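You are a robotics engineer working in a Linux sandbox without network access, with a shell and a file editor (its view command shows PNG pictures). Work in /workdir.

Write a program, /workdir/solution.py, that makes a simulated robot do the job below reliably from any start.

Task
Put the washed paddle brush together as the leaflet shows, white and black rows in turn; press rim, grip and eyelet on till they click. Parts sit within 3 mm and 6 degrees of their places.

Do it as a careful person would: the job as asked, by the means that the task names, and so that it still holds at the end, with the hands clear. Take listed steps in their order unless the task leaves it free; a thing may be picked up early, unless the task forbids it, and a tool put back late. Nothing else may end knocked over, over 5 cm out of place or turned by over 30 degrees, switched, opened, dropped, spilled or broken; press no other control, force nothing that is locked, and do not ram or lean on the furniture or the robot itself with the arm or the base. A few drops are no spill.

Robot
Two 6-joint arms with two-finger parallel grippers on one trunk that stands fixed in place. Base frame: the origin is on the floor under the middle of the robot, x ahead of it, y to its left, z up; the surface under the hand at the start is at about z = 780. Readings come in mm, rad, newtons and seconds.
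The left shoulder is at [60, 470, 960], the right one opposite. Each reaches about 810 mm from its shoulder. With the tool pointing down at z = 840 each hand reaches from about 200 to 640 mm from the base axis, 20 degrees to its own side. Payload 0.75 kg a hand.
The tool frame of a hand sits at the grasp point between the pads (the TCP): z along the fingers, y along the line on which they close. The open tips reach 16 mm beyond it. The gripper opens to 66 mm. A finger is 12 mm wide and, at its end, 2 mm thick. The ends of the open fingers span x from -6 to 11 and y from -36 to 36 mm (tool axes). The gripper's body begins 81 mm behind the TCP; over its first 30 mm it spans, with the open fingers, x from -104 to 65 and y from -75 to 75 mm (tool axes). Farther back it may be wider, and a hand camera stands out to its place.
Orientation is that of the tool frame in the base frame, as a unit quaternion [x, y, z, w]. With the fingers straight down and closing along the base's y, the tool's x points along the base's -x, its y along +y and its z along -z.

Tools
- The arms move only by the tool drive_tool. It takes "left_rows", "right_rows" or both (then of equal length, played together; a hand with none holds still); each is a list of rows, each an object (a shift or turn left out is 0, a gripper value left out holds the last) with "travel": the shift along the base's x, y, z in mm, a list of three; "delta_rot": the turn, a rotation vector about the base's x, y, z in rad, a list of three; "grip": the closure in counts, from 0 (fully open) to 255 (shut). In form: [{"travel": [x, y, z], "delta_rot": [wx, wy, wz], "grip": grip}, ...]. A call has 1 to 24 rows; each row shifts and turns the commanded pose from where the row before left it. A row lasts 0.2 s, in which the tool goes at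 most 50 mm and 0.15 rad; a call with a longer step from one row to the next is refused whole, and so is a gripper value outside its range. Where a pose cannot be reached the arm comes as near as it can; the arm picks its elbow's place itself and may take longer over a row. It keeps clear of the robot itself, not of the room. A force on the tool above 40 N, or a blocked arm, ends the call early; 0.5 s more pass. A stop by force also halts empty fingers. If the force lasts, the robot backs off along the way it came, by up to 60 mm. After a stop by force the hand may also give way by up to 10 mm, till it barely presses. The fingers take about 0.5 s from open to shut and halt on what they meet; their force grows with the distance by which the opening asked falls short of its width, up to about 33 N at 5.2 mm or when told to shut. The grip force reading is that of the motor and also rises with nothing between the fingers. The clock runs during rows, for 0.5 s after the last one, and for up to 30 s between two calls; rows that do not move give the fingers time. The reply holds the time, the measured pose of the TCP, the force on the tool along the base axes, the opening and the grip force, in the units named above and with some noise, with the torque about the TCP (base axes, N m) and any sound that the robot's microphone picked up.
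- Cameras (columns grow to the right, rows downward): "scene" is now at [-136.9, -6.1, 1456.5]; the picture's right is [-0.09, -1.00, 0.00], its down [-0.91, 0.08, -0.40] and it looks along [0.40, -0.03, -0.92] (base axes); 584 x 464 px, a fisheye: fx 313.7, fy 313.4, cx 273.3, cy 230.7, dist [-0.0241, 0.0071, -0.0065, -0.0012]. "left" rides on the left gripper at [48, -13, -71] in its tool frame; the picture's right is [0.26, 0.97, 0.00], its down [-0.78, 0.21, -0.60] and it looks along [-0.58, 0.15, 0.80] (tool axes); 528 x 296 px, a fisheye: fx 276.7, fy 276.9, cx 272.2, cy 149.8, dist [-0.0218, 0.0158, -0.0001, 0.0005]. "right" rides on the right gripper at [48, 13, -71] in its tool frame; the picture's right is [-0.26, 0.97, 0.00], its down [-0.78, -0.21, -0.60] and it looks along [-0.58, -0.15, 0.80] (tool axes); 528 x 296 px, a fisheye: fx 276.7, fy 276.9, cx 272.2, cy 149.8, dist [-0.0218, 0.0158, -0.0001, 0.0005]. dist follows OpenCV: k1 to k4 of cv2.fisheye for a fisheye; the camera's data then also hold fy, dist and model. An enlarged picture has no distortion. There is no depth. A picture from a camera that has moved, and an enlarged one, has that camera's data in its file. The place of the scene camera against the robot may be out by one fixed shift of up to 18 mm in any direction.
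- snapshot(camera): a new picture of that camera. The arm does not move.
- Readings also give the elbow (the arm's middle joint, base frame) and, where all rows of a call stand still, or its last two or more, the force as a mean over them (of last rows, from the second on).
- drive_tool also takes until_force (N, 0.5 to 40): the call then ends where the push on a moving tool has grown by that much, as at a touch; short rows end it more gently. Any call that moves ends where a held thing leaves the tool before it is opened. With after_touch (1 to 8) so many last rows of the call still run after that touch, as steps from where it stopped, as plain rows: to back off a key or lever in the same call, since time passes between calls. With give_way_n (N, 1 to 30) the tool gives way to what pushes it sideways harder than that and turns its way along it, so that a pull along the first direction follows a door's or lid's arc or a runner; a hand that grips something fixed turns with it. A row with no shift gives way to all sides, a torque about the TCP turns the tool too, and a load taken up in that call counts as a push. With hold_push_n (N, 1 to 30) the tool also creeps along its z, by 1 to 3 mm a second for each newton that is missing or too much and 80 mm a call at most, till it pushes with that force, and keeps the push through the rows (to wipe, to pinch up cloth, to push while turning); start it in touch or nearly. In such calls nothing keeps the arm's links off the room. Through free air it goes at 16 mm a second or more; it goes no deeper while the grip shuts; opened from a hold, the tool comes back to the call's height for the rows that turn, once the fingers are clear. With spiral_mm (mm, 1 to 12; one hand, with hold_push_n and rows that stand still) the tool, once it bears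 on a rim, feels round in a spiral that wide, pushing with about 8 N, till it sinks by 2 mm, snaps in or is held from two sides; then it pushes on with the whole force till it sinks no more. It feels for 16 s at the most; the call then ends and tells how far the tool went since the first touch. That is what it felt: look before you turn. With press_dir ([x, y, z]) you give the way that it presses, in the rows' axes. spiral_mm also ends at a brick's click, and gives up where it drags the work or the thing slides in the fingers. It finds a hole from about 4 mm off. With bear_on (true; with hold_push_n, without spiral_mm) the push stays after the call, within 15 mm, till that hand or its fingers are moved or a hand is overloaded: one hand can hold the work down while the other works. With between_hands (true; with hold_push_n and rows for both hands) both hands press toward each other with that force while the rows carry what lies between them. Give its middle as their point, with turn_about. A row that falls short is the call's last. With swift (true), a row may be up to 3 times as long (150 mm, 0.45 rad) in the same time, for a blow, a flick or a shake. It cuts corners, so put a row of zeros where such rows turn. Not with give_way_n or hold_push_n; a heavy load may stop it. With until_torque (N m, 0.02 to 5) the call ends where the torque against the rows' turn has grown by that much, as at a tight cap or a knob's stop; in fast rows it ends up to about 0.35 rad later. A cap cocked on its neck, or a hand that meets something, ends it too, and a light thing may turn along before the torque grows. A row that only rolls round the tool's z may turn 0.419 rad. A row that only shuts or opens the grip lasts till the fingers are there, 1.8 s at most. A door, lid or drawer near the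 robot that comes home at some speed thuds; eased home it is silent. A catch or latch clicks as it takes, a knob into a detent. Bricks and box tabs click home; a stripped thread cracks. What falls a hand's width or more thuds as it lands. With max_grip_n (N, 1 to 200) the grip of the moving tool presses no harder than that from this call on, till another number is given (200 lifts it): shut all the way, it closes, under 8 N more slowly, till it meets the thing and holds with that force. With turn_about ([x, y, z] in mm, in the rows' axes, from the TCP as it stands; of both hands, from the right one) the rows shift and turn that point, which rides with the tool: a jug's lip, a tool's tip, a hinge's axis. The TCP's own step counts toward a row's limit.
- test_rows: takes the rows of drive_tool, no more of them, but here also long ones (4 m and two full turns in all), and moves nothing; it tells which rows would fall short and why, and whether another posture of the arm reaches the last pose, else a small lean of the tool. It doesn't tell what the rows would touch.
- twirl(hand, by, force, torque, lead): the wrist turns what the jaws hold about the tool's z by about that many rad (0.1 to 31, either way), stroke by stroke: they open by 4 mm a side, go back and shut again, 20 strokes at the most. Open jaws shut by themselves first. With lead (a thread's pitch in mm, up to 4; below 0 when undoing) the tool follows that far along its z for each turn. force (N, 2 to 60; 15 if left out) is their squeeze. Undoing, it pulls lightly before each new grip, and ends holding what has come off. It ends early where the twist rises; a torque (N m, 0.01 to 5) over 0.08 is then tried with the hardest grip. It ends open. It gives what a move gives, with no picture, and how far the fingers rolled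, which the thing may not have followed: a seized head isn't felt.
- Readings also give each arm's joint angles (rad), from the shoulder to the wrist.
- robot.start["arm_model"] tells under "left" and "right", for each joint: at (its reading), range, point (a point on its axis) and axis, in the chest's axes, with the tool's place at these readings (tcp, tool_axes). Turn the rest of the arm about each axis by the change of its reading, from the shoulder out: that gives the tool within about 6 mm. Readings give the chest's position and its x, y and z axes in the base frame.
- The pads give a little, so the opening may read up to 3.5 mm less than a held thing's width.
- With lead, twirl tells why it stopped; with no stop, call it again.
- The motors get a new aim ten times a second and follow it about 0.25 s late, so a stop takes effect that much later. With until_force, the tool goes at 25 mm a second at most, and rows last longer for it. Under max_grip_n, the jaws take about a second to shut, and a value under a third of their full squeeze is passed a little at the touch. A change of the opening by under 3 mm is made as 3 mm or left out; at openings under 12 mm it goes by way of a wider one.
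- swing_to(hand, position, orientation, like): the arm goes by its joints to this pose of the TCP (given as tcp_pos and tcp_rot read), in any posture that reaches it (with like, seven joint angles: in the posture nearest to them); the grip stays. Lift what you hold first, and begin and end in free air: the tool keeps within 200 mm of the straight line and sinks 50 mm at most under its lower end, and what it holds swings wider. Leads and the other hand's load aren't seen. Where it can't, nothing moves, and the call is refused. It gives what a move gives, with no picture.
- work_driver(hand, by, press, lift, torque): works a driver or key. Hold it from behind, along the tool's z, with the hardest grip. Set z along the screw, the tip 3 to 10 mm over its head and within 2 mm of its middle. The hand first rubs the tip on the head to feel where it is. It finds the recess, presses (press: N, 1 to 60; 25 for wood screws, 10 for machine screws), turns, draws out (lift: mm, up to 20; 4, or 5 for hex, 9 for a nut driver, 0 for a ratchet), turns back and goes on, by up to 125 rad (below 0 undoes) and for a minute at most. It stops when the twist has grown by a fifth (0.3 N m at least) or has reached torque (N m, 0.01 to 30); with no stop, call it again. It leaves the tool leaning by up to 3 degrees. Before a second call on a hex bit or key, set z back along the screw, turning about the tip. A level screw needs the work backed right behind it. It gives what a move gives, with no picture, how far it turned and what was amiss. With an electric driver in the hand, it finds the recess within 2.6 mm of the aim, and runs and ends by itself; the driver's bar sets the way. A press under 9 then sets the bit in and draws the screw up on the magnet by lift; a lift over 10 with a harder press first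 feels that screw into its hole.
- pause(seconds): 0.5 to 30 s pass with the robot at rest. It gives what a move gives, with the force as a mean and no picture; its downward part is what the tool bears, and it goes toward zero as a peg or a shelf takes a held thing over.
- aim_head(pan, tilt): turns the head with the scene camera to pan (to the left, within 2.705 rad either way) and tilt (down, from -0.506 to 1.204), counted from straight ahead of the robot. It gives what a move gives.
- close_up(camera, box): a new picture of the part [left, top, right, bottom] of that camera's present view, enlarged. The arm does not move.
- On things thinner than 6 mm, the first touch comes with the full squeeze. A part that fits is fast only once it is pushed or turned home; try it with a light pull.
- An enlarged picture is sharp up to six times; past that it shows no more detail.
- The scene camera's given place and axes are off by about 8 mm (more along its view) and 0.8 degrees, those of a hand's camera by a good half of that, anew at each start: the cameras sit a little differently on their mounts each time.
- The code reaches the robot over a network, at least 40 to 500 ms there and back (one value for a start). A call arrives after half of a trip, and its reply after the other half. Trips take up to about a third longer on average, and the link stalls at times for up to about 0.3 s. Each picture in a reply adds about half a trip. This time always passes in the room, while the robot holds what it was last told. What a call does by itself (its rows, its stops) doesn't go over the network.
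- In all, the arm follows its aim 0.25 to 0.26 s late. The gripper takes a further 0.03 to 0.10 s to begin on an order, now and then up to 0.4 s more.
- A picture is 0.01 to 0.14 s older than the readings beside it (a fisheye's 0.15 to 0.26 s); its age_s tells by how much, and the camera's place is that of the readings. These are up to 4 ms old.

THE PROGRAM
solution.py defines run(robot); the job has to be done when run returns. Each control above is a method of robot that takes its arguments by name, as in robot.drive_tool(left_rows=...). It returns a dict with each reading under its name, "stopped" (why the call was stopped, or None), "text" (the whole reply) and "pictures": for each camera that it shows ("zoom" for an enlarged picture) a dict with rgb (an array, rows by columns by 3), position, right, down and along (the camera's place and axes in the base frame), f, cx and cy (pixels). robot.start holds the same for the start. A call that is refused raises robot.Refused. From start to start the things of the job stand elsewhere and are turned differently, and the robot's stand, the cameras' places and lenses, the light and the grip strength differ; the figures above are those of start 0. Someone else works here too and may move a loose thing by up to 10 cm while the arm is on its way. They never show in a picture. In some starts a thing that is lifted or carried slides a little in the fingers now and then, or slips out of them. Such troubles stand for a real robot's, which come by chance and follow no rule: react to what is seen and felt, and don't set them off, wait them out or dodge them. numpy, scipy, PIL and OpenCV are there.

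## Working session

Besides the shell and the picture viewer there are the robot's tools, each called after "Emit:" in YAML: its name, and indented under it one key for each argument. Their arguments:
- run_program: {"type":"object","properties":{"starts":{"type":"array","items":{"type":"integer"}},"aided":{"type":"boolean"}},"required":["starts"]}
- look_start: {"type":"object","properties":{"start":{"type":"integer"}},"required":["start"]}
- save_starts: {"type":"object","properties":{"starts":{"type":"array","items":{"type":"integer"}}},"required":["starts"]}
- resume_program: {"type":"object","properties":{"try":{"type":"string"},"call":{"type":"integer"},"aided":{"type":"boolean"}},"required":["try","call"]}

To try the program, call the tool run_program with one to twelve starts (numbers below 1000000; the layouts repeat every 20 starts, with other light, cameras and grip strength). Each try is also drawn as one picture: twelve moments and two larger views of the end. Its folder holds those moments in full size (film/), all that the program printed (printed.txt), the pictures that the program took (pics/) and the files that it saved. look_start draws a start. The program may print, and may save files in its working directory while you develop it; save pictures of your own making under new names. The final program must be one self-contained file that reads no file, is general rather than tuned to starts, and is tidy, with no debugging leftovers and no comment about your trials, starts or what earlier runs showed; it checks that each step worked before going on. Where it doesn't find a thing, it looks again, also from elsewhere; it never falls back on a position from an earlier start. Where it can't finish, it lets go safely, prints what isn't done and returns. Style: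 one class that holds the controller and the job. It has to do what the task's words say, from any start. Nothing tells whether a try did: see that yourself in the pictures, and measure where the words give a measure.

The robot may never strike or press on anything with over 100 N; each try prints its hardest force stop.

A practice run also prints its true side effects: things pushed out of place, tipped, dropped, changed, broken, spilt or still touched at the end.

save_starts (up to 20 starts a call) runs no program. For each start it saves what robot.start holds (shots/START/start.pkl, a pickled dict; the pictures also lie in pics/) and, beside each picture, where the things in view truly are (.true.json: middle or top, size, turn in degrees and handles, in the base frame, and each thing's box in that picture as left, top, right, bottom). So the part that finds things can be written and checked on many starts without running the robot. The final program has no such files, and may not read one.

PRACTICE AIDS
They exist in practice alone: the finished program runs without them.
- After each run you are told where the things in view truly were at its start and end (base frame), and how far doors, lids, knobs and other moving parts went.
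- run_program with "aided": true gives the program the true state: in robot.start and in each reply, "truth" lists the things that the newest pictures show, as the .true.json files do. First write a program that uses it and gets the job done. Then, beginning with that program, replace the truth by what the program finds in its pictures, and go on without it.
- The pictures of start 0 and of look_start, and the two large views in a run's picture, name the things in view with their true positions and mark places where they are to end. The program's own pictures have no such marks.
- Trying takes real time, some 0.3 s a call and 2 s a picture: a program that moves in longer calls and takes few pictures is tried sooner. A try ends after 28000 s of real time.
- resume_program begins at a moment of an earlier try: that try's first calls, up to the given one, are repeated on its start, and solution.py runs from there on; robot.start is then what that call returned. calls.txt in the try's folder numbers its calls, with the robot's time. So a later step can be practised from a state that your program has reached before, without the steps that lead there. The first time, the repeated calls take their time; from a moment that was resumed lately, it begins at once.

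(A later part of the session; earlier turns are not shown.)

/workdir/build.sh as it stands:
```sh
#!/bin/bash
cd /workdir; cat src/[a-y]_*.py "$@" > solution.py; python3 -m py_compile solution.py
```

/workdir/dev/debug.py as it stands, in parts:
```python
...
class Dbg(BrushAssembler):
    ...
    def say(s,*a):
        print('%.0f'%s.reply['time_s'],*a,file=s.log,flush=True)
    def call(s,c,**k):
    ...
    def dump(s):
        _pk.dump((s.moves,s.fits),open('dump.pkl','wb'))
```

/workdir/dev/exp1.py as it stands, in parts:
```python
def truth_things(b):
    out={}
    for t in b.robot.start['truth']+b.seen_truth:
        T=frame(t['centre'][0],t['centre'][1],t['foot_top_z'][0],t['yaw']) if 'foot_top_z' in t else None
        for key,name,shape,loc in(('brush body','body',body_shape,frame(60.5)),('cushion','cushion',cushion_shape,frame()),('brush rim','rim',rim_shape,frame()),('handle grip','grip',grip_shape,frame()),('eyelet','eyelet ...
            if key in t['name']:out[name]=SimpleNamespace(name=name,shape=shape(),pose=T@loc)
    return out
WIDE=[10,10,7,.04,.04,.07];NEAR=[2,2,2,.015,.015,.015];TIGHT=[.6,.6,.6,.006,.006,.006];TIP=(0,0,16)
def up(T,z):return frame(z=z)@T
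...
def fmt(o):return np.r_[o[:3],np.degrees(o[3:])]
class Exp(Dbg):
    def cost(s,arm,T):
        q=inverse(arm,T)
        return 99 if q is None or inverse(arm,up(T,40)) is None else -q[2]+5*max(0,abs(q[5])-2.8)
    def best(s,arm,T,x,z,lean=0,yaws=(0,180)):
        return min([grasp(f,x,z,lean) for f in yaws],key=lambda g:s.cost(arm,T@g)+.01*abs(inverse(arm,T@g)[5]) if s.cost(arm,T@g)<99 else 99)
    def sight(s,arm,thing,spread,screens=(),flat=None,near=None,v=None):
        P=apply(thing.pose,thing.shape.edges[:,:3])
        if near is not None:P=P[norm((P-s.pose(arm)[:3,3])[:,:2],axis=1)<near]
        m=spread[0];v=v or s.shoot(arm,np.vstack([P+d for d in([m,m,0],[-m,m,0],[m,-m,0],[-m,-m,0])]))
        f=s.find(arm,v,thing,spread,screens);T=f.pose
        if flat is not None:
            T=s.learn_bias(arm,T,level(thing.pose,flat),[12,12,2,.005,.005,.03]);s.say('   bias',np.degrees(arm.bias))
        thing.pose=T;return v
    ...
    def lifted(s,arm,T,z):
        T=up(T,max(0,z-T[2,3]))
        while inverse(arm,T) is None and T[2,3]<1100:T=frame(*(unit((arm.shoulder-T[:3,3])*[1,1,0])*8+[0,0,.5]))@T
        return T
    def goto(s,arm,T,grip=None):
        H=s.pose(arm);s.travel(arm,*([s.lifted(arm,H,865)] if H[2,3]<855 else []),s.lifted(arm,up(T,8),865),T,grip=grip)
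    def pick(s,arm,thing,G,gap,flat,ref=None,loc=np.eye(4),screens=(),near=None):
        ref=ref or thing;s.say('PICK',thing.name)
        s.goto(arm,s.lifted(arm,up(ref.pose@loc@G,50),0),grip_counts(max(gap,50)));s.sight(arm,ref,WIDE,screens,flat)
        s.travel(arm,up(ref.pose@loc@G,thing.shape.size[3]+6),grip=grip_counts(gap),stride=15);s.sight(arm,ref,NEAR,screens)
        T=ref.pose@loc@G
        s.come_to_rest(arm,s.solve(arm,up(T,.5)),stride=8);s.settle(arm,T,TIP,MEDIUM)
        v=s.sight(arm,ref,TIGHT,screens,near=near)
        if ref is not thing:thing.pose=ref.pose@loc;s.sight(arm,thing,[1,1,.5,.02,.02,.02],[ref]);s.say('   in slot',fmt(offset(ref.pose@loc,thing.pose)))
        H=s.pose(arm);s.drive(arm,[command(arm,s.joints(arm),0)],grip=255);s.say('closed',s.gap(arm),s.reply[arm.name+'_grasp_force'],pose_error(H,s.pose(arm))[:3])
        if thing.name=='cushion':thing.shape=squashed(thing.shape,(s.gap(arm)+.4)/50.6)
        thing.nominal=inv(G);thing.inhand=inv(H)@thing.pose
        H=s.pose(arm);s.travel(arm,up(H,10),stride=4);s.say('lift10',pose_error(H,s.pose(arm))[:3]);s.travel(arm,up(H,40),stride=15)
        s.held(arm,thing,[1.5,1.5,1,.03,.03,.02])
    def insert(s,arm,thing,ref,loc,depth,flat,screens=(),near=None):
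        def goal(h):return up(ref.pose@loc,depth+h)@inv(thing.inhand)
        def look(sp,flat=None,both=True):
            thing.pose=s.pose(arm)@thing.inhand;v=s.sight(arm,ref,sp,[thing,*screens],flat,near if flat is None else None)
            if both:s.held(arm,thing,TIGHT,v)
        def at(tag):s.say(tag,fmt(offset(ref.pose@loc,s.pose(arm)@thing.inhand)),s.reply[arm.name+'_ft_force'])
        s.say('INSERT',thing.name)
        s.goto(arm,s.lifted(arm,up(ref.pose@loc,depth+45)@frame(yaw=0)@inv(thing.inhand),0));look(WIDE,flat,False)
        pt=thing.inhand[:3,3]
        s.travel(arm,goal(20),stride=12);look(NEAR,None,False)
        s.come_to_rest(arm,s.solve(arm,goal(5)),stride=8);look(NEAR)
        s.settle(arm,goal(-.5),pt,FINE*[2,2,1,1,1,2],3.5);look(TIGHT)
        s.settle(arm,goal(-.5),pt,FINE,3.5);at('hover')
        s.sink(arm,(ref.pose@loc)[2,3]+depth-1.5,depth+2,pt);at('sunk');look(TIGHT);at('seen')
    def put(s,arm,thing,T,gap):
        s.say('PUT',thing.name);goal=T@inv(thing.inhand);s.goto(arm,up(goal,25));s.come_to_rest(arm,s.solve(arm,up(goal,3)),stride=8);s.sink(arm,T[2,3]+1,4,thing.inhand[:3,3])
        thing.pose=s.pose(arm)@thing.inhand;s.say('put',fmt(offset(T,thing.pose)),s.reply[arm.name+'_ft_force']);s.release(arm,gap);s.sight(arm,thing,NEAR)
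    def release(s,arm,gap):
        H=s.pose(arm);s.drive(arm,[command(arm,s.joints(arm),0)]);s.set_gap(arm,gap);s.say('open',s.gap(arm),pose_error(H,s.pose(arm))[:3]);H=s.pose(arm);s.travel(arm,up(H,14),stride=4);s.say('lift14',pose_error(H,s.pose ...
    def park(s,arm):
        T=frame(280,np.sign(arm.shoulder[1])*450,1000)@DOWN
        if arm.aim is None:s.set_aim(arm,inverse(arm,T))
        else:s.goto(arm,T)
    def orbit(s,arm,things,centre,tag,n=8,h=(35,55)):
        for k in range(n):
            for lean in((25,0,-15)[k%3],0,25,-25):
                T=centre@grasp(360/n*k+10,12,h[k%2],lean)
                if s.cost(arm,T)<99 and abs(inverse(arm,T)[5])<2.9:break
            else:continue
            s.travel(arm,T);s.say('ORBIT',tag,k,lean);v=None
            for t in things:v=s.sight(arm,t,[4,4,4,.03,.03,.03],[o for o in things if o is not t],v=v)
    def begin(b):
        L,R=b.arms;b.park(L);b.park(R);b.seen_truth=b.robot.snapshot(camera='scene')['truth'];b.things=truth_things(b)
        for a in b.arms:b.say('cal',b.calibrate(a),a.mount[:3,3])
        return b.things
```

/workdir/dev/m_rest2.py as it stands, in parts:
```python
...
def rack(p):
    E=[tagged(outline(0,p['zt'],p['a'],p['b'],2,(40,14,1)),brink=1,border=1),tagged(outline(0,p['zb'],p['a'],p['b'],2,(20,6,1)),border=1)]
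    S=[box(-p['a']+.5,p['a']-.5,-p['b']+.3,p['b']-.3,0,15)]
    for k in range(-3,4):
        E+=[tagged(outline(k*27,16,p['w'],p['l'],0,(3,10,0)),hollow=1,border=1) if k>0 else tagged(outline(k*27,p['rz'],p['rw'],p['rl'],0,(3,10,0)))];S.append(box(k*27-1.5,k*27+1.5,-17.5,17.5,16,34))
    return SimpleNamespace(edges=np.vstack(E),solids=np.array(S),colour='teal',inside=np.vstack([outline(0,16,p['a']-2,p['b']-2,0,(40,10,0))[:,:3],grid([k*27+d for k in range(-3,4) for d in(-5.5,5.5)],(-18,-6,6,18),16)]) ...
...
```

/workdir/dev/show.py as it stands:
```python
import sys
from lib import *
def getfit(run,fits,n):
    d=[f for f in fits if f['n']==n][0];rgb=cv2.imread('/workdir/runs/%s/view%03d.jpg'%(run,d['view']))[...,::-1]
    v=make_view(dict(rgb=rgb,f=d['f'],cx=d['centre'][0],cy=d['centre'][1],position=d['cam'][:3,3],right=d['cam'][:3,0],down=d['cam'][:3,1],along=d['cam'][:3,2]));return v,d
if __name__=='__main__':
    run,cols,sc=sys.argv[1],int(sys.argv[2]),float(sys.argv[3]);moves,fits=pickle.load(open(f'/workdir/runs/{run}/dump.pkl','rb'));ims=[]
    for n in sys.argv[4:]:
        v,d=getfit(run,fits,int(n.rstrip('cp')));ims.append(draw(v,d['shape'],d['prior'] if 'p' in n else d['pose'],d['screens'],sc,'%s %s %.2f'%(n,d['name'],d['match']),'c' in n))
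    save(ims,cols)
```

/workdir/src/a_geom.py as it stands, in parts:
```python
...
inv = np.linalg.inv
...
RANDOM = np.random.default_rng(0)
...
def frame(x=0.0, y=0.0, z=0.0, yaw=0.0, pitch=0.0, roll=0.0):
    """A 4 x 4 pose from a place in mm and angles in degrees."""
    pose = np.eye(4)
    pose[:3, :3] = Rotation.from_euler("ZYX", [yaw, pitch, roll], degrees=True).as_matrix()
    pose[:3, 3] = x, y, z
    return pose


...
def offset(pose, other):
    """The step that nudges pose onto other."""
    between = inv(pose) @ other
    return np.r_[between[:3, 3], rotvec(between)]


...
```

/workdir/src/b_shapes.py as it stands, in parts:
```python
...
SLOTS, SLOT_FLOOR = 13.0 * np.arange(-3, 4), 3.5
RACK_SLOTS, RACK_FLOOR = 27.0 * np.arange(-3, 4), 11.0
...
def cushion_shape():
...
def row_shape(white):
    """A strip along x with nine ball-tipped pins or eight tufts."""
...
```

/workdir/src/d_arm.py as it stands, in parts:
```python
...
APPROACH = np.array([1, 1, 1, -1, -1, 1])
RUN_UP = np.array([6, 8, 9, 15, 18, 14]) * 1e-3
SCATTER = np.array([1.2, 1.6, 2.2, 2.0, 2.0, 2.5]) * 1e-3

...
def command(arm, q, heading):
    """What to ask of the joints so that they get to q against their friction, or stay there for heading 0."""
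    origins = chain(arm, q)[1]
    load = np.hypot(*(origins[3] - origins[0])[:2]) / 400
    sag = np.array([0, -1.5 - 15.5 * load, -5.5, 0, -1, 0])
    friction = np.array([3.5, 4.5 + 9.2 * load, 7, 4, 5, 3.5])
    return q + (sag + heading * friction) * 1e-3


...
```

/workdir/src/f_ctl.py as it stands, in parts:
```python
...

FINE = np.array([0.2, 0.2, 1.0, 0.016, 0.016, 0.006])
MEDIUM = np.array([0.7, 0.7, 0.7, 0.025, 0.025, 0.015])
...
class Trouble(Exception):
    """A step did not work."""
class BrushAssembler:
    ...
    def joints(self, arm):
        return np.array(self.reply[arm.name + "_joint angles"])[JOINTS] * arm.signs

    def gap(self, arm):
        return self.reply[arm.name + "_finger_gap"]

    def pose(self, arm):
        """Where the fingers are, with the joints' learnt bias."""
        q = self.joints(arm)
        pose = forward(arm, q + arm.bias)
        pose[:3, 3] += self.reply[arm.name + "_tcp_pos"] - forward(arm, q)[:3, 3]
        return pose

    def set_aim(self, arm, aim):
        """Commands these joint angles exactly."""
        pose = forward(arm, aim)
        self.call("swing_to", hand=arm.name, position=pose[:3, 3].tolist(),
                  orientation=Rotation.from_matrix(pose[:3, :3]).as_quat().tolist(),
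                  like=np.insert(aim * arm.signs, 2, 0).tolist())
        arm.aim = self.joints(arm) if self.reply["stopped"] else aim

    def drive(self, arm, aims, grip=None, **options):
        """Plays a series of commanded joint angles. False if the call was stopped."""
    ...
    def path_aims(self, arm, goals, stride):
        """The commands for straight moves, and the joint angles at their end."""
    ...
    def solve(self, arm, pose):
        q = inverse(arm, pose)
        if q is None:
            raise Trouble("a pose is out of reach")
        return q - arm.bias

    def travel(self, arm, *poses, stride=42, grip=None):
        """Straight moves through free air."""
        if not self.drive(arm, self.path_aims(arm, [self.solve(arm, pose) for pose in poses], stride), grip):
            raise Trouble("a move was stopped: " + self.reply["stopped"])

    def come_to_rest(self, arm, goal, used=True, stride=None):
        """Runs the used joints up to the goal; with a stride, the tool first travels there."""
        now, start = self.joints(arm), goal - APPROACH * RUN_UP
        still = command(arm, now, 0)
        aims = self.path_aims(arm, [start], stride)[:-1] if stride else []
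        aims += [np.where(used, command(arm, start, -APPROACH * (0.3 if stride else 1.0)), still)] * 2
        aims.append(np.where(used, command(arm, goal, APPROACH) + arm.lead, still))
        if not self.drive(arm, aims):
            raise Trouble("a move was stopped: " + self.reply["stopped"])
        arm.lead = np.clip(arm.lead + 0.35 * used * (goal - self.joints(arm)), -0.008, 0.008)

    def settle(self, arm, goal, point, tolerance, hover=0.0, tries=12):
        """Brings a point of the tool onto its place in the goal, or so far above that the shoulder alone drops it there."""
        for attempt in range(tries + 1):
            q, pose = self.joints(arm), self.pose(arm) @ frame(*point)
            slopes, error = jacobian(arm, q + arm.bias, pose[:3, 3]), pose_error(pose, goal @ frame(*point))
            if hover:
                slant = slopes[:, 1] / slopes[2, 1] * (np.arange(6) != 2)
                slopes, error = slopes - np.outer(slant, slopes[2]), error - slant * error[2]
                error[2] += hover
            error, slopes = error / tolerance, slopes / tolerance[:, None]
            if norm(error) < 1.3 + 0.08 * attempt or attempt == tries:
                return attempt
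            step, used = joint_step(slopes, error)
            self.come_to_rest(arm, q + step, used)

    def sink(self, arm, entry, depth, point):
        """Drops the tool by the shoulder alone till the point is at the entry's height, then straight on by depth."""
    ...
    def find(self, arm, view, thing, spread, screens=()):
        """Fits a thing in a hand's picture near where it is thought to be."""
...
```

```bash
cd /workdir && python3 - <<'E'
p='src/f_ctl.py';s=open(p).read()
a=s.index('    def come_to_rest');b=s.index('    def settle')
s=s[:a]+'''    def come_to_rest(self, arm, goal, used):
        """Backs the used joints off and runs them up to the goal, while the others stay."""
        still = command(arm, self.joints(arm), 0)
        self.set_aim(arm, np.where(used, command(arm, goal - APPROACH * RUN_UP, -APPROACH), still))
        self.set_aim(arm, np.where(used, command(arm, goal, APPROACH) + arm.lead, still))
        arm.lead = np.clip(arm.lead + 0.25 * used * (goal - self.joints(arm)), -0.008, 0.008)

    def arrive(self, arm, pose):
        """Comes down onto a pose with all joints."""
        goal = self.solve(arm, pose)
        if not self.drive(arm, self.path_aims(arm, [goal - APPROACH * RUN_UP], 10)):
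            raise Trouble("a move was stopped: " + self.reply["stopped"])
        self.set_aim(arm, command(arm, goal, APPROACH) + arm.lead)

'''+s[b:]
s=s.replace("FINE = np.array([0.2, 0.2, 1.0, 0.016, 0.016, 0.006])","FINE = np.array([0.25, 0.25, 1.6, 0.022, 0.022, 0.008])")
open(p,'w').write(s)
p='src/d_arm.py';s=open(p).read()
s=s.replace("SCATTER = np.array([1.2, 1.6, 2.2, 2.0, 2.0, 2.5])","SCATTER = np.array([1.5, 2.5, 3.0, 2.2, 2.5, 3.0])")
s=s.replace("sag = np.array([0, -1.5 - 15.5 * load, -5.5, 0, -1, 0])","sag = np.array([0, -1.5 - 14.5 * load, -6.5, 0, -1, 0])")
open(p,'w').write(s)
p='dev/exp1.py';s=open(p).read()
s=s.replace("s.come_to_rest(arm,s.solve(arm,up(T,.5)),stride=8)","s.arrive(arm,up(T,.5))").replace("s.come_to_rest(arm,s.solve(arm,goal(5)),stride=8)","s.arrive(arm,goal(5))").replace("s.come_to_rest(arm,s.solve(arm,up(goal,3)),stride=8)","s.arrive(arm,up(goal,3))")
s=s.replace("f=s.find(arm,v,thing,spread,screens);T=f.pose\n","f=s.find(arm,v,thing,spread,screens);T=f.pose\n        if f.match<.3:raise Trouble('lost '+thing.name)\n")
s=s.replace("    def pick(s,arm,thing,G,gap,flat,ref=None,loc=np.eye(4),screens=(),near=None):\n","""    def pick(s,arm,thing,G,*a,**k):
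        try:return s.pick1(arm,thing,G() ,*a,**k)
        except Trouble as e:
            s.say('TROUBLE',e);s.park(arm);s.seen_truth=s.robot.snapshot(camera='scene')['truth']
            for n,t in truth_things(s).items():s.things[n].pose=t.pose
            return s.pick1(arm,thing,G(),*a,**k)
    def pick1(s,arm,thing,G,gap,flat,ref=None,loc=np.eye(4),screens=(),near=None):
        thing.G=G
""")
s=s.replace("        if thing.name=='cushion':thing.shape","        if s.gap(arm)<.3:raise RuntimeError('empty')\n        if thing.name=='cushion':thing.shape")
a=s.index("        s.settle(arm,goal(-.5),pt,FINE*");b=s.index("    def put")
s=s[:a]+'''        for k in range(cycles+4):
            d=RANDOM.uniform(-1.3,1.3,2) if k<cycles else np.zeros(2)
            aimed=lambda:up(ref.pose@loc@frame(*d),depth-.5)@inv(thing.inhand)
            s.settle(arm,aimed(),pt,FINE*[2,2,1,1,1,1.5],3.5);s.mute=True;look(NEAR if k else TIGHT);s.mute=False
            s.settle(arm,aimed(),pt,FINE,3.5);before=ref.pose;h=offset(ref.pose@loc,s.pose(arm)@thing.inhand)
            s.sink(arm,(ref.pose@loc)[2,3]+depth-1.5,depth+2,pt);o=offset(ref.pose@loc,s.pose(arm)@thing.inhand);F=s.reply[arm.name+'_ft_force'][2]
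            s.mute=True;look(NEAR);s.mute=False;e=offset(ref.pose@loc,s.pose(arm)@thing.inhand)
            s.say('CYCLE d',d,'hover %.1f'%(h[2]-depth),'sunk',o[:3],'F',F,'seen',fmt(e),'ref moved',offset(before,ref.pose)[:3])
            if o[2]>depth*.55 and k<cycles:
                q=s.joints(arm);w=np.eye(6);before=ref.pose
                s.drive(arm,[command(arm,q+w[1]*.006+r*(w[3]*np.cos(a)+w[4]*np.sin(a)),w[1]) for r in(.012,.018) for a in np.arange(0,6.2,np.pi/3)]+[command(arm,q+w[1]*.006,w[1])])
                o=offset(ref.pose@loc,s.pose(arm)@thing.inhand);s.mute=True;look(NEAR);s.mute=False;s.say('  WIGGLE',o[:3],'ref moved',offset(before,ref.pose)[:3])
            if k>=cycles and o[2]<depth*.55:break
            s.travel(arm,up(s.pose(arm),depth+6-o[2]),stride=4);s.arrive(arm,goal(4))
'''+s[b:]
s=s.replace("screens=(),near=None):\n        def goal","screens=(),near=None,cycles=0):\n        def goal")
s=s.replace("s.release(arm,gap);s.sight(arm,thing,NEAR)","s.release(arm,gap);s.sight(arm,thing,[4,4,4,.03,.03,.03])")
open(p,'w').write(s)
p='dev/debug.py';s=open(p).read()
s=s.replace("        print('%.0f'%s.reply['time_s'],*a,file=s.log,flush=True)","        print('%.0f'%s.reply['time_s'],*(['~'] if getattr(s,'mute',0) else []),*a,file=s.log,flush=True)")
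open(p,'w').write(s)
E
cat > dev/exp3.py <<'E'
def run(robot):
    b=Exp(robot);L,R=b.arms
    try:
        T=b.begin();body,cu,rack=T['body'],T['cushion'],T['rack']
        b.pick(R,cu,lambda:b.best(R,cu.pose,8,4.5,15),66,780);G=cu.G
        loc=min([frame(z=4,yaw=f) for f in(0,180)],key=lambda l:b.cost(R,body.pose@l@G))
        b.insert(R,cu,body,loc,3,780);b.release(R,66);cu.shape=cushion_shape();cu.pose=body.pose@frame(z=4);b.sight(R,cu,NEAR);b.sight(R,body,NEAR,[cu]);b.say('seat',fmt(offset(body.pose,cu.pose)))
        b.park(R)
        b.pick(L,body,lambda:frame(-72)@b.best(L,body.pose@frame(-72),0,2,10),50,780,screens=[cu])
        b.put(L,body,frame(390,105,780,-150),50);cu.pose=body.pose@frame(z=4);b.say('CALLS',b.ncall)
        b.orbit(L,[body,cu],body.pose,'cush',9)
        rows=[SimpleNamespace(name='row%d'%k,shape=row_shape(k<4),loc=frame(x,0,RACK_FLOOR,90)) for k,x in enumerate(RACK_SLOTS)]
        done=[]
        for k,sl,ends in((0,0,0),(1,2,1),(4,1,1),(5,3,0)):
            r=rows[k]
            b.pick(L,r,lambda:b.best(L,rack.pose@r.loc,0 if ends else -6,12,15,(90,-90) if ends else(0,180)),46 if ends else 14,780,rack,r.loc);G=r.G
            loc=min([frame(SLOTS[sl],0,SLOT_FLOOR,f) for f in(90,-90)],key=lambda l:b.cost(L,cu.pose@l@G))
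            b.insert(L,r,cu,loc,6.5,784,done,cycles=7 if k<4 else 2);b.release(L,46 if ends else 10);done.append(r);b.sight(L,cu,NEAR,done);r.pose=cu.pose@loc;b.sight(L,r,NEAR,[cu])
    except Exception: b.say(_tb.format_exc());print(_tb.format_exc()[-300:])
    b.dump()
E
./build.sh dev/debug.py dev/exp1.py dev/exp3.py
```

```text
(no output)
```

Emit:
run_program:
  starts: [3]
  aided: true

```text
start 3: the program ran to its end; ended at 21 s after 18 calls; force stops 0; side effects: pb cushion is still touched; picture: runs/014_start3/film.png
truly, at the start (base frame, mm): paddle brush body middle [405.0, 46.0, 785.0], turned -103.0 degrees; pin row middle [335.0, 377.0, 803.0], turned -91.0 degrees; bristle row middle [332.0, 269.0, 802.0], turned -91.0 degrees; pin row middle [334.0, 350.0, 803.0], turned -91.0 degrees; bristle row middle [331.0, 242.0, 802.0], turned -91.0 degrees; pin row middle [333.0, 323.0, 803.0], turned -91.0 degrees; bristle row middle [331.0, 215.0, 802.0], turned -91.0 degrees; pin row middle [333.0, 296.0, 803.0], turned -91.0 degrees; slotted cushion middle [307.0, -20.0, 785.0], turned 73.0 degrees; brush rim middle [368.0, -185.0, 793.0], turned -90.0 degrees; handle grip middle [228.0, -252.0, 786.0], turned -34.0 degrees; hanging eyelet middle [283.0, -113.0, 796.0], turned -145.0 degrees; drying rack middle [333.0, 296.0, 788.0], turned -91.0 degrees; hairbrush middle [574.0, 340.0, 796.0], turned 1.0 degrees; hair clump middle [646.0, 342.0, 814.0]; hairbrush middle [563.0, 486.0, 796.0], turned 9.0 degrees
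truly, at the end (base frame, mm): paddle brush body middle [405.0, 46.0, 785.0], turned -103.0 degrees; pin row middle [335.0, 377.0, 803.0], turned -91.0 degrees; bristle row middle [332.0, 269.0, 802.0], turned -91.0 degrees; pin row middle [334.0, 350.0, 803.0], turned -91.0 degrees; bristle row middle [331.0, 242.0, 802.0], turned -91.0 degrees; pin row middle [333.0, 323.0, 803.0], turned -91.0 degrees; bristle row middle [331.0, 215.0, 802.0], turned -91.0 degrees; pin row middle [333.0, 296.0, 803.0], turned -91.0 degrees; slotted cushion middle [388.0, -13.0, 830.0], turned 77.0 degrees; brush rim middle [368.0, -185.0, 793.0], turned -90.0 degrees; handle grip middle [228.0, -252.0, 786.0], turned -34.0 degrees; hanging eyelet middle [283.0, -113.0, 796.0], turned -145.0 degrees; brush parts board middle [380.0, -185.0, 787.0], turned -90.0 degrees; brush leaflet middle [641.0, 13.0, 913.0], turned -86.0 degrees; drying rack middle [333.0, 296.0, 788.0], turned -91.0 degrees; hairbrush middle [563.0, 486.0, 796.0], turned 9.0 degrees
lse None)
                                          ~~~~~~~^^^^^^^^^^^^^^^^^^^^^^^^^^^^^^^^^^^^^^^^^^^^^^^^^^^^^^^^^^^^^^^^^
  File "solution.py", line 841, in sight
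    if f.match<.3:raise Trouble('lost '+thing.name)
                  ^^^^^^^^^^^^^^^^^^^^^^^^^^^^^^^^^
<run_path>.Trouble: lost body
```

```bash
cd /workdir && grep -v ' ~ ' runs/014_start3/log.txt | grep -v 'ORBIT\|bias' | tr -s ' ' | cut -c1-170 | head -110
```

```text
4 cal True [ 42.73 -10.53 -71.28]
4 cal True [ 41.18 8.92 -75.09]
4 PICK cushion
9 fit 1 r cushion m 0.84 sh 0.85 sp 10.0 [-7.71 -4.47 -1.92 0.08 0.91 -1.34]
11 fit 2 r cushion m 0.81 sh 0.81 sp 2.0 [ 0.24 0.23 0.31 -0.04 0.08 0.12]
14 settle 0 [ 0.16 0.08 0.08 -0.28 0.05 -0.24] lead [0. 0. 0. 0. 0. 0.]
14 fit 3 r cushion m 0.81 sh 0.80 sp 0.6 [-0.32 -0.09 -0.12 -0.02 -0.08 0.03]
15 closed 48.2 30.7 [ 0.11 0.1 -0.3 ]
17 lift10 [-0.34 -0.6 8.5 ]
18 fit 4 r cushion m 0.79 sh 0.76 sp 1.5 [ 0.06 0.17 0.3 -0.04 0.06 0.05]
18 inhand [-0.17 -0.02 0.31 -0.09 0.26 -0.16] gap 48.2
18 INSERT cushion
21 fit 5 r body m 0.00 sh 0.00 sp 10.0 [ 4.69 1.9 0.19 -0.02 -0.13 -0.08]
21 Traceback (most recent call last):
 File "solution.py", line 929, in run
 b.insert(R,cu,body,loc,3,780);b.release(R,66);cu.shape=cushion_shape();cu.pose=body.pose@frame(z=4);b.sight(R,cu,NEAR);b.sight(R,body,NEAR,[cu]);b.say('seat',fmt(offset(
 ~~~~~~~~^^^^^^^^^^^^^^^^^^^^^
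 File "solution.py", line 884, in insert
 s.goto(arm,s.lifted(arm,up(ref.pose@loc,depth+45)@frame(yaw=0)@inv(thing.inhand),0));look(WIDE,flat,False)
 ~~~~^^^^^^^^^^^^^^^^^
 File "solution.py", line 880, in look
 thing.pose=s.pose(arm)@thing.inhand;v=s.sight(arm,ref,sp,[thing,*screens],flat,near if flat is None else None)
 ~~~~~~~^^^^^^^^^^^^^^^^^^^^^^^^^^^^^^^^^^^^^^^^^^^^^^^^^^^^^^^^^^^^^^^^^
 File "solution.py", line 841, in sight
 if f.match<.3:raise Trouble('lost '+thing.name)
 ^^^^^^^^^^^^^^^^^^^^^^^^^^^^^^^^^
<run_path>.Trouble: lost body
```

```bash
cd /workdir && python3 - <<'E'
p='dev/exp1.py';s=open(p).read()
s=s.replace("s.goto(arm,s.lifted(arm,up(ref.pose@loc,depth+45)@frame(yaw=0)@inv(thing.inhand),0));look(WIDE,flat,False)",
"""V=goal(35)
        if thing.name in('cushion','rim'):V=max([V@frame(y=y) for y in(70,-70)],key=lambda T:-s.cost(arm,T))
        s.goto(arm,s.lifted(arm,V,0));look(WIDE,flat,False)""")
open(p,'w').write(s)
p='dev/exp3.py';s=open(p).read()
s=s.replace("b.best(R,cu.pose,8,4.5,15)","b.best(R,cu.pose,15,4.5,0)")
s=s.replace("key=lambda l:b.cost(R,body.pose@l@G))","key=lambda l:-(l@G)[0,0])")
open(p,'w').write(s)
E
./build.sh dev/debug.py dev/exp1.py dev/exp3.py
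```

```text
(no output)
```

Emit:
run_program:
  starts: [3]
  aided: true

```text
start 3: the program ran to its end; ended at 819 s after 828 calls; force stops 0; side effects: none; picture: runs/015_start3/film.png
truly, at the start (base frame, mm): paddle brush body middle [405.0, 46.0, 785.0], turned -103.0 degrees; pin row middle [335.0, 377.0, 803.0], turned -91.0 degrees; bristle row middle [332.0, 269.0, 802.0], turned -91.0 degrees; pin row middle [334.0, 350.0, 803.0], turned -91.0 degrees; bristle row middle [331.0, 242.0, 802.0], turned -91.0 degrees; pin row middle [333.0, 323.0, 803.0], turned -91.0 degrees; bristle row middle [331.0, 215.0, 802.0], turned -91.0 degrees; pin row middle [333.0, 296.0, 803.0], turned -91.0 degrees; slotted cushion middle [307.0, -20.0, 785.0], turned 73.0 degrees; brush rim middle [368.0, -185.0, 793.0], turned -90.0 degrees; handle grip middle [228.0, -252.0, 786.0], turned -34.0 degrees; hanging eyelet middle [283.0, -113.0, 796.0], turned -145.0 degrees; drying rack middle [333.0, 296.0, 788.0], turned -91.0 degrees; hairbrush middle [574.0, 340.0, 796.0], turned 1.0 degrees; hair clump middle [646.0, 342.0, 814.0]; hairbrush middle [563.0, 486.0, 796.0], turned 9.0 degrees
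truly, at the end (base frame, mm): paddle brush body middle [450.0, 110.0, 785.0], turned -144.0 degrees; pin row middle [444.0, 99.0, 806.0], turned -147.0 degrees; bristle row middle [433.0, 92.0, 804.0], turned 33.0 degrees; pin row middle [422.0, 85.0, 804.0], turned 33.0 degrees; bristle row middle [412.0, 78.0, 802.0], turned 33.0 degrees; pin row middle [334.0, 323.0, 803.0], turned -91.0 degrees; bristle row middle [331.0, 215.0, 802.0], turned -91.0 degrees; pin row middle [333.0, 296.0, 803.0], turned -91.0 degrees; slotted cushion middle [412.0, 79.0, 793.0], turned 33.0 degrees; brush rim middle [368.0, -185.0, 793.0], turned -90.0 degrees; handle grip middle [228.0, -252.0, 786.0], turned -34.0 degrees; hanging eyelet middle [283.0, -113.0, 796.0], turned -145.0 degrees; brush leaflet middle [647.0, 12.0, 913.0], turned -87.0 degrees; drying rack middle [333.0, 296.0, 788.0], turned -91.0 degrees; brush parts board middle [380.0, -185.0, 787.0], turned -90.0 degrees; tail comb middle [245.0, -570.0, 759.0], turned -82.0 degrees
```

```bash
cd /workdir && grep -v ' ~ ' runs/015_start3/log.txt | grep -v 'ORBIT\|bias' | tr -s ' ' | cut -c1-170 | tail -n +8 | head -130
```

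```text
24 closed 47.9 30.5 [-0.38 0.2 -0.37]
26 lift10 [-0.23 -0.28 8.97]
28 fit 4 r cushion m 0.74 sh 0.83 sp 1.5 [-0.13 -0.13 0.65 -0.58 0.56 -0.25]
28 inhand [ 0.22 0.01 0.62 -0.33 0.35 -0.24] gap 47.9
28 INSERT cushion
29 fit 5 r body m 0.77 sh 0.63 sp 10.0 [-8.09 2.46 -1.89 0.11 0.11 -0.23]
33 fit 6 r body m 0.77 sh 0.43 sp 2.0 [-1. -0.14 0.89 -0.02 0.12 -0.06]
35 fit 7 r body m 0.80 sh 0.51 sp 2.0 [ 0.18 0.06 0.38 -0.06 -0.25 -0.13]
35 fit 8 r cushion m 0.81 sh 0.84 sp 0.6 [-0.07 -0.04 0.03 0.06 0.01 -0.04]
35 inhand [ 0.14 -0.02 0.65 -0.27 0.36 -0.28] gap 47.9
38 settle 2 [ 0.1 -0.39 -3.25 -0.45 -0.04 0.06] lead [ 0. -2. 0. -0. 1. -0.]
58 settle 11 [ 0.35 0.27 -3.07 -0.47 -0.03 -0.1 ] lead [ 0. -2. 0. -1. 1. -0.]
60 CYCLE d [0. 0.] hover 2.6 sunk [ 0.41 -0.13 3.41] F 12.7 seen [-0.23 1.02 2.11 -0.23 -0.41 -0.13] ref moved [-1. 1.11 0.15]
67 settle 2 [-0.06 -0.14 -2.13 -0.25 -0.1 -0.02] lead [ 0. -2. 0. -0. 1. 0.]
78 settle 6 [-0.21 0.02 -3.02 0.27 -0.07 -0.03] lead [ 0. -2. 0. 0. 0. -1.]
80 CYCLE d [0. 0.] hover 2.5 sunk [ 1.01 -1.19 1.66] F 13.6 seen [-0.55 -0.58 1.08 -0.17 0.28 0.03] ref moved [-1.45 0.68 0.58]
85 settle 1 [-0.08 -0.17 -2.92 -0.12 -0.38 0.01] lead [ 0. -2. 0. 1. 1. -1.]
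96 settle 6 [-0.18 -0. -3.12 -0.14 -0.3 -0.31] lead [ 0. -2. 0. -1. 0. -0.]
98 CYCLE d [0. 0.] hover 2.6 sunk [ 1.42 -1.35 2.29] F 15.3 seen [ 1.65 -0.96 2.55 0.02 -0.77 0.06] ref moved [0.23 0.35 0.21]
112 settle 6 [ 0.39 0.39 -3.8 0.11 -0.38 -0.05] lead [ 0. -1. 0. 0. -3. -0.]
129 settle 10 [-0.07 -0.4 -3.14 0.48 -0.23 0.19] lead [ 0. -1. 0. -0. 1. 0.]
131 CYCLE d [0. 0.] hover 2.7 sunk [ 1.73 -1.11 4.77] F 15.7 seen [ 7.3 0. 5.05 0.14 -0.83 -1.1 ] ref moved [6.14 0.92 0.38]
137 open 66.0 [-0.28 0.1 -0.1 ]
139 lift14 [-0.63 -1. 12.98]
140 fit 25 r cushion m 0.49 sh 0.85 sp 2.0 [ 0.59 0.3 4.99 0.29 1.33 -0.69]
140 fit 26 r body m 0.62 sh 0.52 sp 2.0 [ 3.55 -0. -0.92 -0. -0.1 0.05]
140 seat [-2.94 0.31 9.91 0.29 1.43 -0.74]
145 PICK body
148 fit 27 l body m 0.84 sh 0.42 sp 10.0 [19.48 1.52 4.38 0.65 -0.76 2.28]
151 fit 28 l body m 0.76 sh 0.46 sp 2.0 [-1.2 -0.2 0.69 -0.15 -0.18 0.06]
173 settle 12 [ 0.2 1.64 -1.52 0.79 0.83 -0.2 ] lead [ 2. 2. 5. -5. -4. -1.]
173 fit 29 l body m 0.77 sh 0.45 sp 0.6 [-0.49 0.34 0.24 -0.02 0.02 0.05]
174 closed 23.4 30.9 [-2.16 0.52 -0.34]
176 lift10 [-0.42 1.08 7.33]
178 fit 30 l body m 0.64 sh 0.53 sp 1.5 [-0.99 1.07 0.06 -0.01 -0.37 1.59]
178 inhand [-3.18 0.98 -1.97 -1. 0.28 1.45] gap 23.4
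178 PUT body
185 put [ 0.08 0.07 -0.27 0.29 0.2 0.16] [-1.9, 1.3, 8.9]
187 open 50.5 [0. 0.1 0.3]
189 lift14 [-0.22 0.62 13.79]
190 fit 31 l body m 0.74 sh 0.53 sp 4.0 [ 2.53 -1.11 2.04 0.07 -0.86 -0.78]
190 CALLS 197
198 fit 32 l body m 0.77 sh 0.17 sp 4.0 [ 4.15 -1.21 -2.56 -0.6 -0.34 0.62]
198 fit 33 l cushion m 0.77 sh 0.85 sp 4.0 [-8.08 -0.96 1.72 -0.7 3.83 0.1 ]
201 fit 34 l body m 0.72 sh 0.56 sp 4.0 [ 2.51 3.65 2.4 -0.13 0.2 -0.05]
201 fit 35 l cushion m 0.87 sh 0.80 sp 4.0 [ 2.04 3.09 2.97 -0.33 0.21 -0.24]
204 fit 36 l body m 0.67 sh 0.63 sp 4.0 [-4.46 -0.09 0.47 0.39 0.03 -0.63]
204 fit 37 l cushion m 0.64 sh 0.72 sp 4.0 [ 2.68 -1.08 0.94 1.65 -0.21 -0.47]
208 fit 38 l body m 0.76 sh 0.26 sp 4.0 [ 0.55 1.3 -1.46 -0.28 -0.13 0.37]
208 fit 39 l cushion m 0.72 sh 0.76 sp 4.0 [ 6.08 2.84 -1.86 -0.2 -0.56 0.09]
211 fit 40 l body m 0.74 sh 0.56 sp 4.0 [-3.06 -2.51 0.68 0.43 -0.66 0.33]
211 fit 41 l cushion m 0.87 sh 0.88 sp 4.0 [-15.5 -3.13 -0.4 -0.53 -0.01 0.34]
214 fit 42 l body m 0.79 sh 0.32 sp 4.0 [ 0.1 -3.78 0.51 0.02 0.07 -0.29]
214 fit 43 l cushion m 0.74 sh 0.80 sp 4.0 [ 2.13 -1.32 2.95 -1.97 -1.07 0.89]
218 fit 44 l body m 0.77 sh 0.11 sp 4.0 [ 0.25 2.34 0.39 -0.02 -0.02 0.25]
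218 fit 45 l cushion m 0.75 sh 0.60 sp 4.0 [ 5.76 -0.43 -3.02 0.22 0.06 0.11]
228 fit 46 l body m 0.87 sh 0.20 sp 4.0 [ 6.14 -0.1 1.8 0.28 0.36 -0.28]
228 fit 47 l cushion m 0.78 sh 0.84 sp 4.0 [-2.02 1.05 3.54 1.42 1.94 -1.24]
228 PICK row0
232 fit 48 l rack m 0.77 sh 0.76 sp 10.0 [ -6.15 -11.47 -2.59 -0.13 -0.06 0.51]
234 fit 49 l rack m 0.87 sh 0.73 sp 2.0 [-1.49 0.71 1.15 -0.1 -0.28 0.17]
238 settle 1 [-0.59 0.03 0.38 -0.31 0.26 0.26] lead [ 2. 2. 5. -4. -4. -1.]
238 fit 50 l rack m 0.83 sh 0.74 sp 0.6 [-0.51 0.81 0.04 -0.02 0.22 -0.09]
238 fit 51 l row0 m 0.64 sh 0.60 sp 1.0 [-0.74 -0.45 0.17 0.04 0.25 0.31]
238 in slot [-0.74 -0.45 0.17 0.04 0.25 0.31]
240 closed 1.0 31.3 [0.03 0.33 0.12]
241 lift10 [-0.26 0.13 9.49]
243 fit 52 l row0 m 0.78 sh 0.44 sp 1.5 [ 0.24 -0.18 0.38 0.17 -0.64 -0.34]
243 inhand [-0.2 -0.17 1.23 0.12 -0.13 0.14] gap 1.0
243 INSERT row0
253 fit 53 l cushion m 0.81 sh 0.63 sp 10.0 [-3.71 -0.81 -2.16 0.5 0.45 0.22]
255 fit 54 l cushion m 0.84 sh 0.64 sp 2.0 [-1.57 -0.23 -0.14 0.01 0. 0.18]
257 fit 55 l cushion m 0.86 sh 0.64 sp 2.0 [-0.99 -0.29 -0.54 0.09 -0. 0.07]
257 fit 56 l row0 m 0.77 sh 0.43 sp 0.6 [ 0.03 0.11 -0.01 0.11 -0.01 -0.03]
257 inhand [-0.17 -0.06 1.23 0.23 -0.13 0.11] gap 1.0
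272 settle 9 [-0.82 0.09 -3.93 -0.52 0.28 -0.07] lead [ 2. 2. 5. -3. 2. 1.]
276 settle 2 [-0.13 0.15 -3.96 -0.64 0.43 0.04] lead [ 2. 2. 5. -3. 2. 3.]
278 CYCLE d [-0.63 -0.15] hover 3.5 sunk [ 1.52 0.07 -0.05] F 7.0 seen [ 0.45 -0.57 -0.06 0.74 -0.4 -0.27] ref moved [-0.63 1.16 -0.03]
289 settle 4 [ 0.27 0.23 -2.75 0.06 0.61 -0.03] lead [ 2. -1. 5. -5. 2. 5.]
310 settle 12 [ 1.32 -0.27 -4.13 0. -0.02 0.18] lead [ 2. -1. 5. -3. 4. 5.]
312 CYCLE d [0.62 0.45] hover 3.6 sunk [2.77 0.5 1.18] F 9.0 seen [ 0.43 -0.41 0.3 0.38 -0.69 -0.02] ref moved [-0.9 2.5 0.95]
320 settle 2 [ 0.06 0.63 -3.38 0.29 -0.03 0.08] lead [ 2. -1. 5. -3. 3. 5.]
334 settle 8 [-0.16 -0.25 -3.53 0.41 -0.37 0.22] lead [ 2. -1. 5. -4. 1. 6.]
336 CYCLE d [ 0.85 -1.2 ] hover 3.0 sunk [4.88 0.09 2.88] F 9.6 seen [ 1.27 -0.65 1.06 -0.09 -1.27 -0.97] ref moved [-0.72 4.16 1.98]
346 settle 4 [-0.09 0.57 -3.71 -0.15 0.56 -0.19] lead [ 2. -1. 5. -3. 0. 3.]
350 settle 2 [ 0.26 -0.01 -2.96 -0.24 0.16 0.32] lead [ 2. -1. 5. -2. 0. 4.]
352 CYCLE d [-0.07 1.04] hover 2.5 sunk [ 1.61 0.98 -0.07] F 7.6 seen [ 0.16 -0.19 0.26 0.48 -0.52 -0.6 ] ref moved [-1.2 1.63 -0.3 ]
361 settle 3 [ 0.36 0.48 -4.08 -0.01 0.17 -0.03] lead [ 2. -1. 5. -2. 1. 0.]
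361 settle 0 [-0.16 -0.02 -4.15 0. 0.16 0.02] lead [ 2. -1. 5. -2. 1. 0.]
364 CYCLE d [-0.38 0.55] hover 3.6 sunk [1.52 0.67 0.36] F 9.7 seen [-0.28 -0.36 0.42 0.15 -0.56 -0.27] ref moved [-1.05 1.99 0.01]
369 settle 1 [ 0.22 0.35 -4.1 -0.13 0.23 0.33] lead [ 2. -1. 5. -2. 2. 2.]
390 settle 12 [-0.49 -0.04 -3.39 -0.49 -0.12 0.17] lead [ 2. -1. 5. 1. 1. 1.]
392 CYCLE d [-0.45 -0.48] hover 2.9 sunk [4.16 1.21 5.05] F 12.5 seen [ 1.52 0.52 4.63 0.86 -1.2 0.16] ref moved [-0.66 2.54 0.69]
396 WIGGLE [3.09 0.31 1.34] ref moved [-0.35 2.89 0.11]
401 settle 1 [-0.18 0.18 -3.1 -0.06 0.29 0.12] lead [ 2. -1. 5. 1. 2. 1.]
405 settle 2 [ 0.21 0.16 -2.69 -0.03 -0.27 -0.13] lead [ 2. -1. 5. -1. 1. 2.]
407 CYCLE d [ 0.44 -0.98] hover 2.2 sunk [ 3.73 -0.41 3.98] F 14.2 seen [ 1.82 -1.31 4.58 0.25 -1.24 -0.72] ref moved [-0.82 2.24 -0.38]
411 WIGGLE [ 2.99 -1.83 1. ] ref moved [1.58 2.36 0.31]
423 settle 5 [-0.51 -0.41 -3.78 -0.02 0.57 -0.19] lead [ 2. -1. 5. -0. 3. -1.]
427 settle 2 [ 0.11 -0.06 -3.69 -0.32 0.08 0.29] lead [ 2. -1. 5. -1. 1. 1.]
429 CYCLE d [0. 0.] hover 3.2 sunk [ 0.36 -0.08 -0.21] F 10.3 seen [-0.33 -0.33 0.12 0.47 -0.28 -0.3 ] ref moved [-0.23 0.74 -0.18]
431 open 10.2 [-0.22 -0.31 0.54]
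433 lift14 [-0.92 0.75 13.64]
434 fit 93 l cushion m 0.86 sh 0.70 sp 2.0 [ 3.13 -0.08 1.81 0.2 0.12 -0.54]
434 fit 94 l row0 m 0.79 sh 0.55 sp 2.0 [ 0.24 -0.68 0.05 -0.13 -0.1 0.03]
434 PICK row1
438 fit 95 l rack m 0.80 sh 0.37 sp 10.0 [10.97 -1.92 3.68 -0.98 -2.89 2.44]
440 fit 96 l rack m 0.76 sh 0.38 sp 2.0 [ 0.07 0.65 0.35 -0.18 -0.23 0.16]
444 settle 1 [ 0.6 0.52 -0.12 0.24 0.23 0.2 ] lead [ 2. -1. 5. -2. 2. 3.]
444 fit 97 l rack m 0.72 sh 0.33 sp 0.6 [-1.11 0.57 0.23 -0.07 0.05 -0.04]
444 fit 98 l row1 m 0.84 sh 0.57 sp 1.0 [-0.23 -0.05 0.32 -0.65 0.93 0.06]
444 in slot [-0.23 -0.05 0.32 -0.65 0.93 0.06]
446 closed 33.0 30.5 [ 0.6 -0.07 0.7 ]
448 lift10 [ 0.69 0.71 10.23]
450 fit 99 l row1 m 0.52 sh 0.54 sp 1.5 [-1.2 -0.79 -0.15 -0.77 -0.53 -0.33]
450 inhand [-0.24 0.83 0.38 -1.13 0.68 -0.09] gap 33.0
450 INSERT row1
458 fit 100 l cushion m 0.89 sh 0.68 sp 10.0 [-2.29 3.36 -3.35 0.27 3.33 -0.57]
460 fit 101 l cushion m 0.87 sh 0.57 sp 2.0 [-2.32 -1.18 -0.09 -0.25 -0.12 0.04]
462 fit 102 l cushion m 0.85 sh 0.58 sp 2.0 [ 0.36 -0.33 0.15 -0.26 0.02 0.13]
462 fit 103 l row1 m 0.63 sh 0.53 sp 0.6 [-0.18 0.53 0.09 -0.01 -0.02 0.01]
462 inhand [-0.42 1.36 0.47 -1.14 0.65 -0.08] gap 33.0
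464 settle 1 [-0.01 0.48 -3.66 0.06 0.33 -0.02] lead [ 2. -1. 5. -3. 3. 3.]
485 settle 12 [ 0.1 -0.08 -4.3 -0.07 0.77 0.24] lead [ 2. -1. 5. -2. 1. 0.]
487 CYCLE d [1.22 0.47] hover 3.8 sunk [ 0.48 0.14 -0.43] F 9.6 seen [-0.2 0.53 0.07 -1.11 1.21 -0.24] ref moved [-0.5 -0.71 -0.45]
495 settle 2 [ 0.05 0.15 -3.52 0.01 0.78 0.24] lead [ 2. -1. 5. -1. 2. -1.]
500 settle 3 [ 0.25 -0.17 -3.04 0.01 0.14 -0.04] lead [ 2. -1. 5. -0. 1. -1.]
502 CYCLE d [-1.03 -1.27] hover 2.5 sunk [-1.83 -1. -0.37] F 8.8 seen [-0.25 -0.14 0.37 -0.89 0.73 -0.03] ref moved [-0.72 1.55 -0.69]
515 settle 5 [ 0.51 0.44 -3.43 -0.03 0.09 0.03] lead [ 2. -2. 5. -2. 1. 1.]
517 settle 1 [ 0.22 -0.16 -2.77 0.1 -0.17 -0.14] lead [ 2. -2. 5. -2. 1. 1.]
```

```bash
cd /workdir && awk '$1>515' runs/015_start3/log.txt | grep 'CYCLE\|WIGG\|PICK\|closed\|open\|lift\|!' | tr -s ' ' | cut -c1-170; rm -f v/a.png; python3 dev/show.py 015_start3 4 0.66 7 14 25 35 37 51 56 94 98 103 ; grep -n 'fit' runs/015_start3/log.txt | tail -3
```

```text
519 CYCLE d [1.03 0.76] hover 2.3 sunk [-0.9 0.47 0.83] F 8.5 seen [-0.28 0.43 0.21 0.16 0.79 -0.24] ref moved [0.08 0.64 0.66]
536 CYCLE d [-0.52 -0.01] hover 3.1 sunk [-3.34 -0.18 3.02] F 11.6 seen [-2.09 0.49 2.45 -0.24 1.16 -0.51] ref moved [-0.61 1.37 0.64]
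555 CYCLE d [-1.05 -0.87] hover 3.3 sunk [-3.7 -1.18 3.43] F 12.8 seen [-1.59 -0.51 4.53 -0.95 1.6 0.62] ref moved [-0.72 1.89 -0.93]
580 CYCLE d [ 0.64 -0.6 ] hover 3.1 sunk [-0.63 -0.67 0.8 ] F 9.6 seen [-0.2 0.38 0.15 -0.21 0.89 -0.38] ref moved [-1.04 0.51 0.67]
609 CYCLE d [0.77 1.11] hover 3.5 sunk [-0.59 0.38 -0.7 ] F 7.7 seen [-0.2 0.39 0.15 -0.38 0.66 -0.4 ] ref moved [-0.07 0.42 -0.72]
629 CYCLE d [0. 0.] hover 2.9 sunk [-1.33 -0.15 0.76] F 10.6 seen [-0.25 0.41 0.09 -0.2 0.54 -0.09] ref moved [-0.75 1.1 0.67]
631 open 45.9 [-0.7 -0.69 0.22]
633 lift14 [-0.35 0.35 13.49]
634 PICK row4
654 closed 33.0 30.5 [ 0.29 -0.55 0.26]
656 lift10 [ 0.56 0.16 10.09]
678 CYCLE d [-0.52 0.14] hover 3.9 sunk [-1.61 -0.2 -0.88] F 7.0 seen [-1.07 -0.02 -0.1 -0.85 0.24 -0.15] ref moved [-0.79 0.66 -0.82]
706 CYCLE d [ 0.96 -0.33] hover 3.7 sunk [ 1.44 -1.12 -0.73] F 7.0 seen [-0.29 -0.16 -0.14 -1.13 -0.09 -0.52] ref moved [-0.62 -1.58 -0.32]
721 CYCLE d [0. 0.] hover 2.1 sunk [ 0.12 -0.24 -0.59] F 8.9 seen [-0.33 0.03 -0.12 -0.24 0.01 -0.14] ref moved [ 0.04 -0.47 -0.24]
724 open 45.9 [0. 0. 0.6]
725 lift14 [-0.7 0.72 12.45]
727 PICK row5
740 closed 2.0 31.1 [0.52 0.01 0.1 ]
742 lift10 [-0.63 -0.42 10.19]
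764 CYCLE d [-0.11 -0.25] hover 1.8 sunk [-0.54 0.33 -0.73] F 12.5 seen [ 0.94 0.6 -0.39 -0.88 -0.2 -0.35] ref moved [-0.95 0.5 -0.18]
791 CYCLE d [-0.75 -1.07] hover 1.8 sunk [-0.84 -0.57 0.02] F 10.9 seen [-0.06 0.52 -0.46 -0.41 0.08 -0.11] ref moved [-0.75 0.76 0.44]
813 CYCLE d [0. 0.] hover 1.0 sunk [-0.47 -0.01 -1.07] F 12.0 seen [-0.59 0.46 -0.46 -0.25 0.28 -0.17] ref moved [-0.07 -0.29 -0.64]
815 open 9.9 [0.11 0.09 2.28]
817 lift14 [-0.27 -0.06 13.61]
392:813 ~  fit 181 l row5 m 0.87 sh 0.30 sp 0.6 [ 0.17  0.41 -0.03 -0.01  0.01  0.04]
397:819  fit 182 l cushion m 0.83 sh 0.56 sp 2.0 [ 1.96  0.28  2.19 -0.03 -0.29 -0.43]
398:819  fit 183 l row5 m 0.66 sh 0.28 sp 2.0 [-0.04 -0.4   0.03  0.   -0.   -0.1 ]
```

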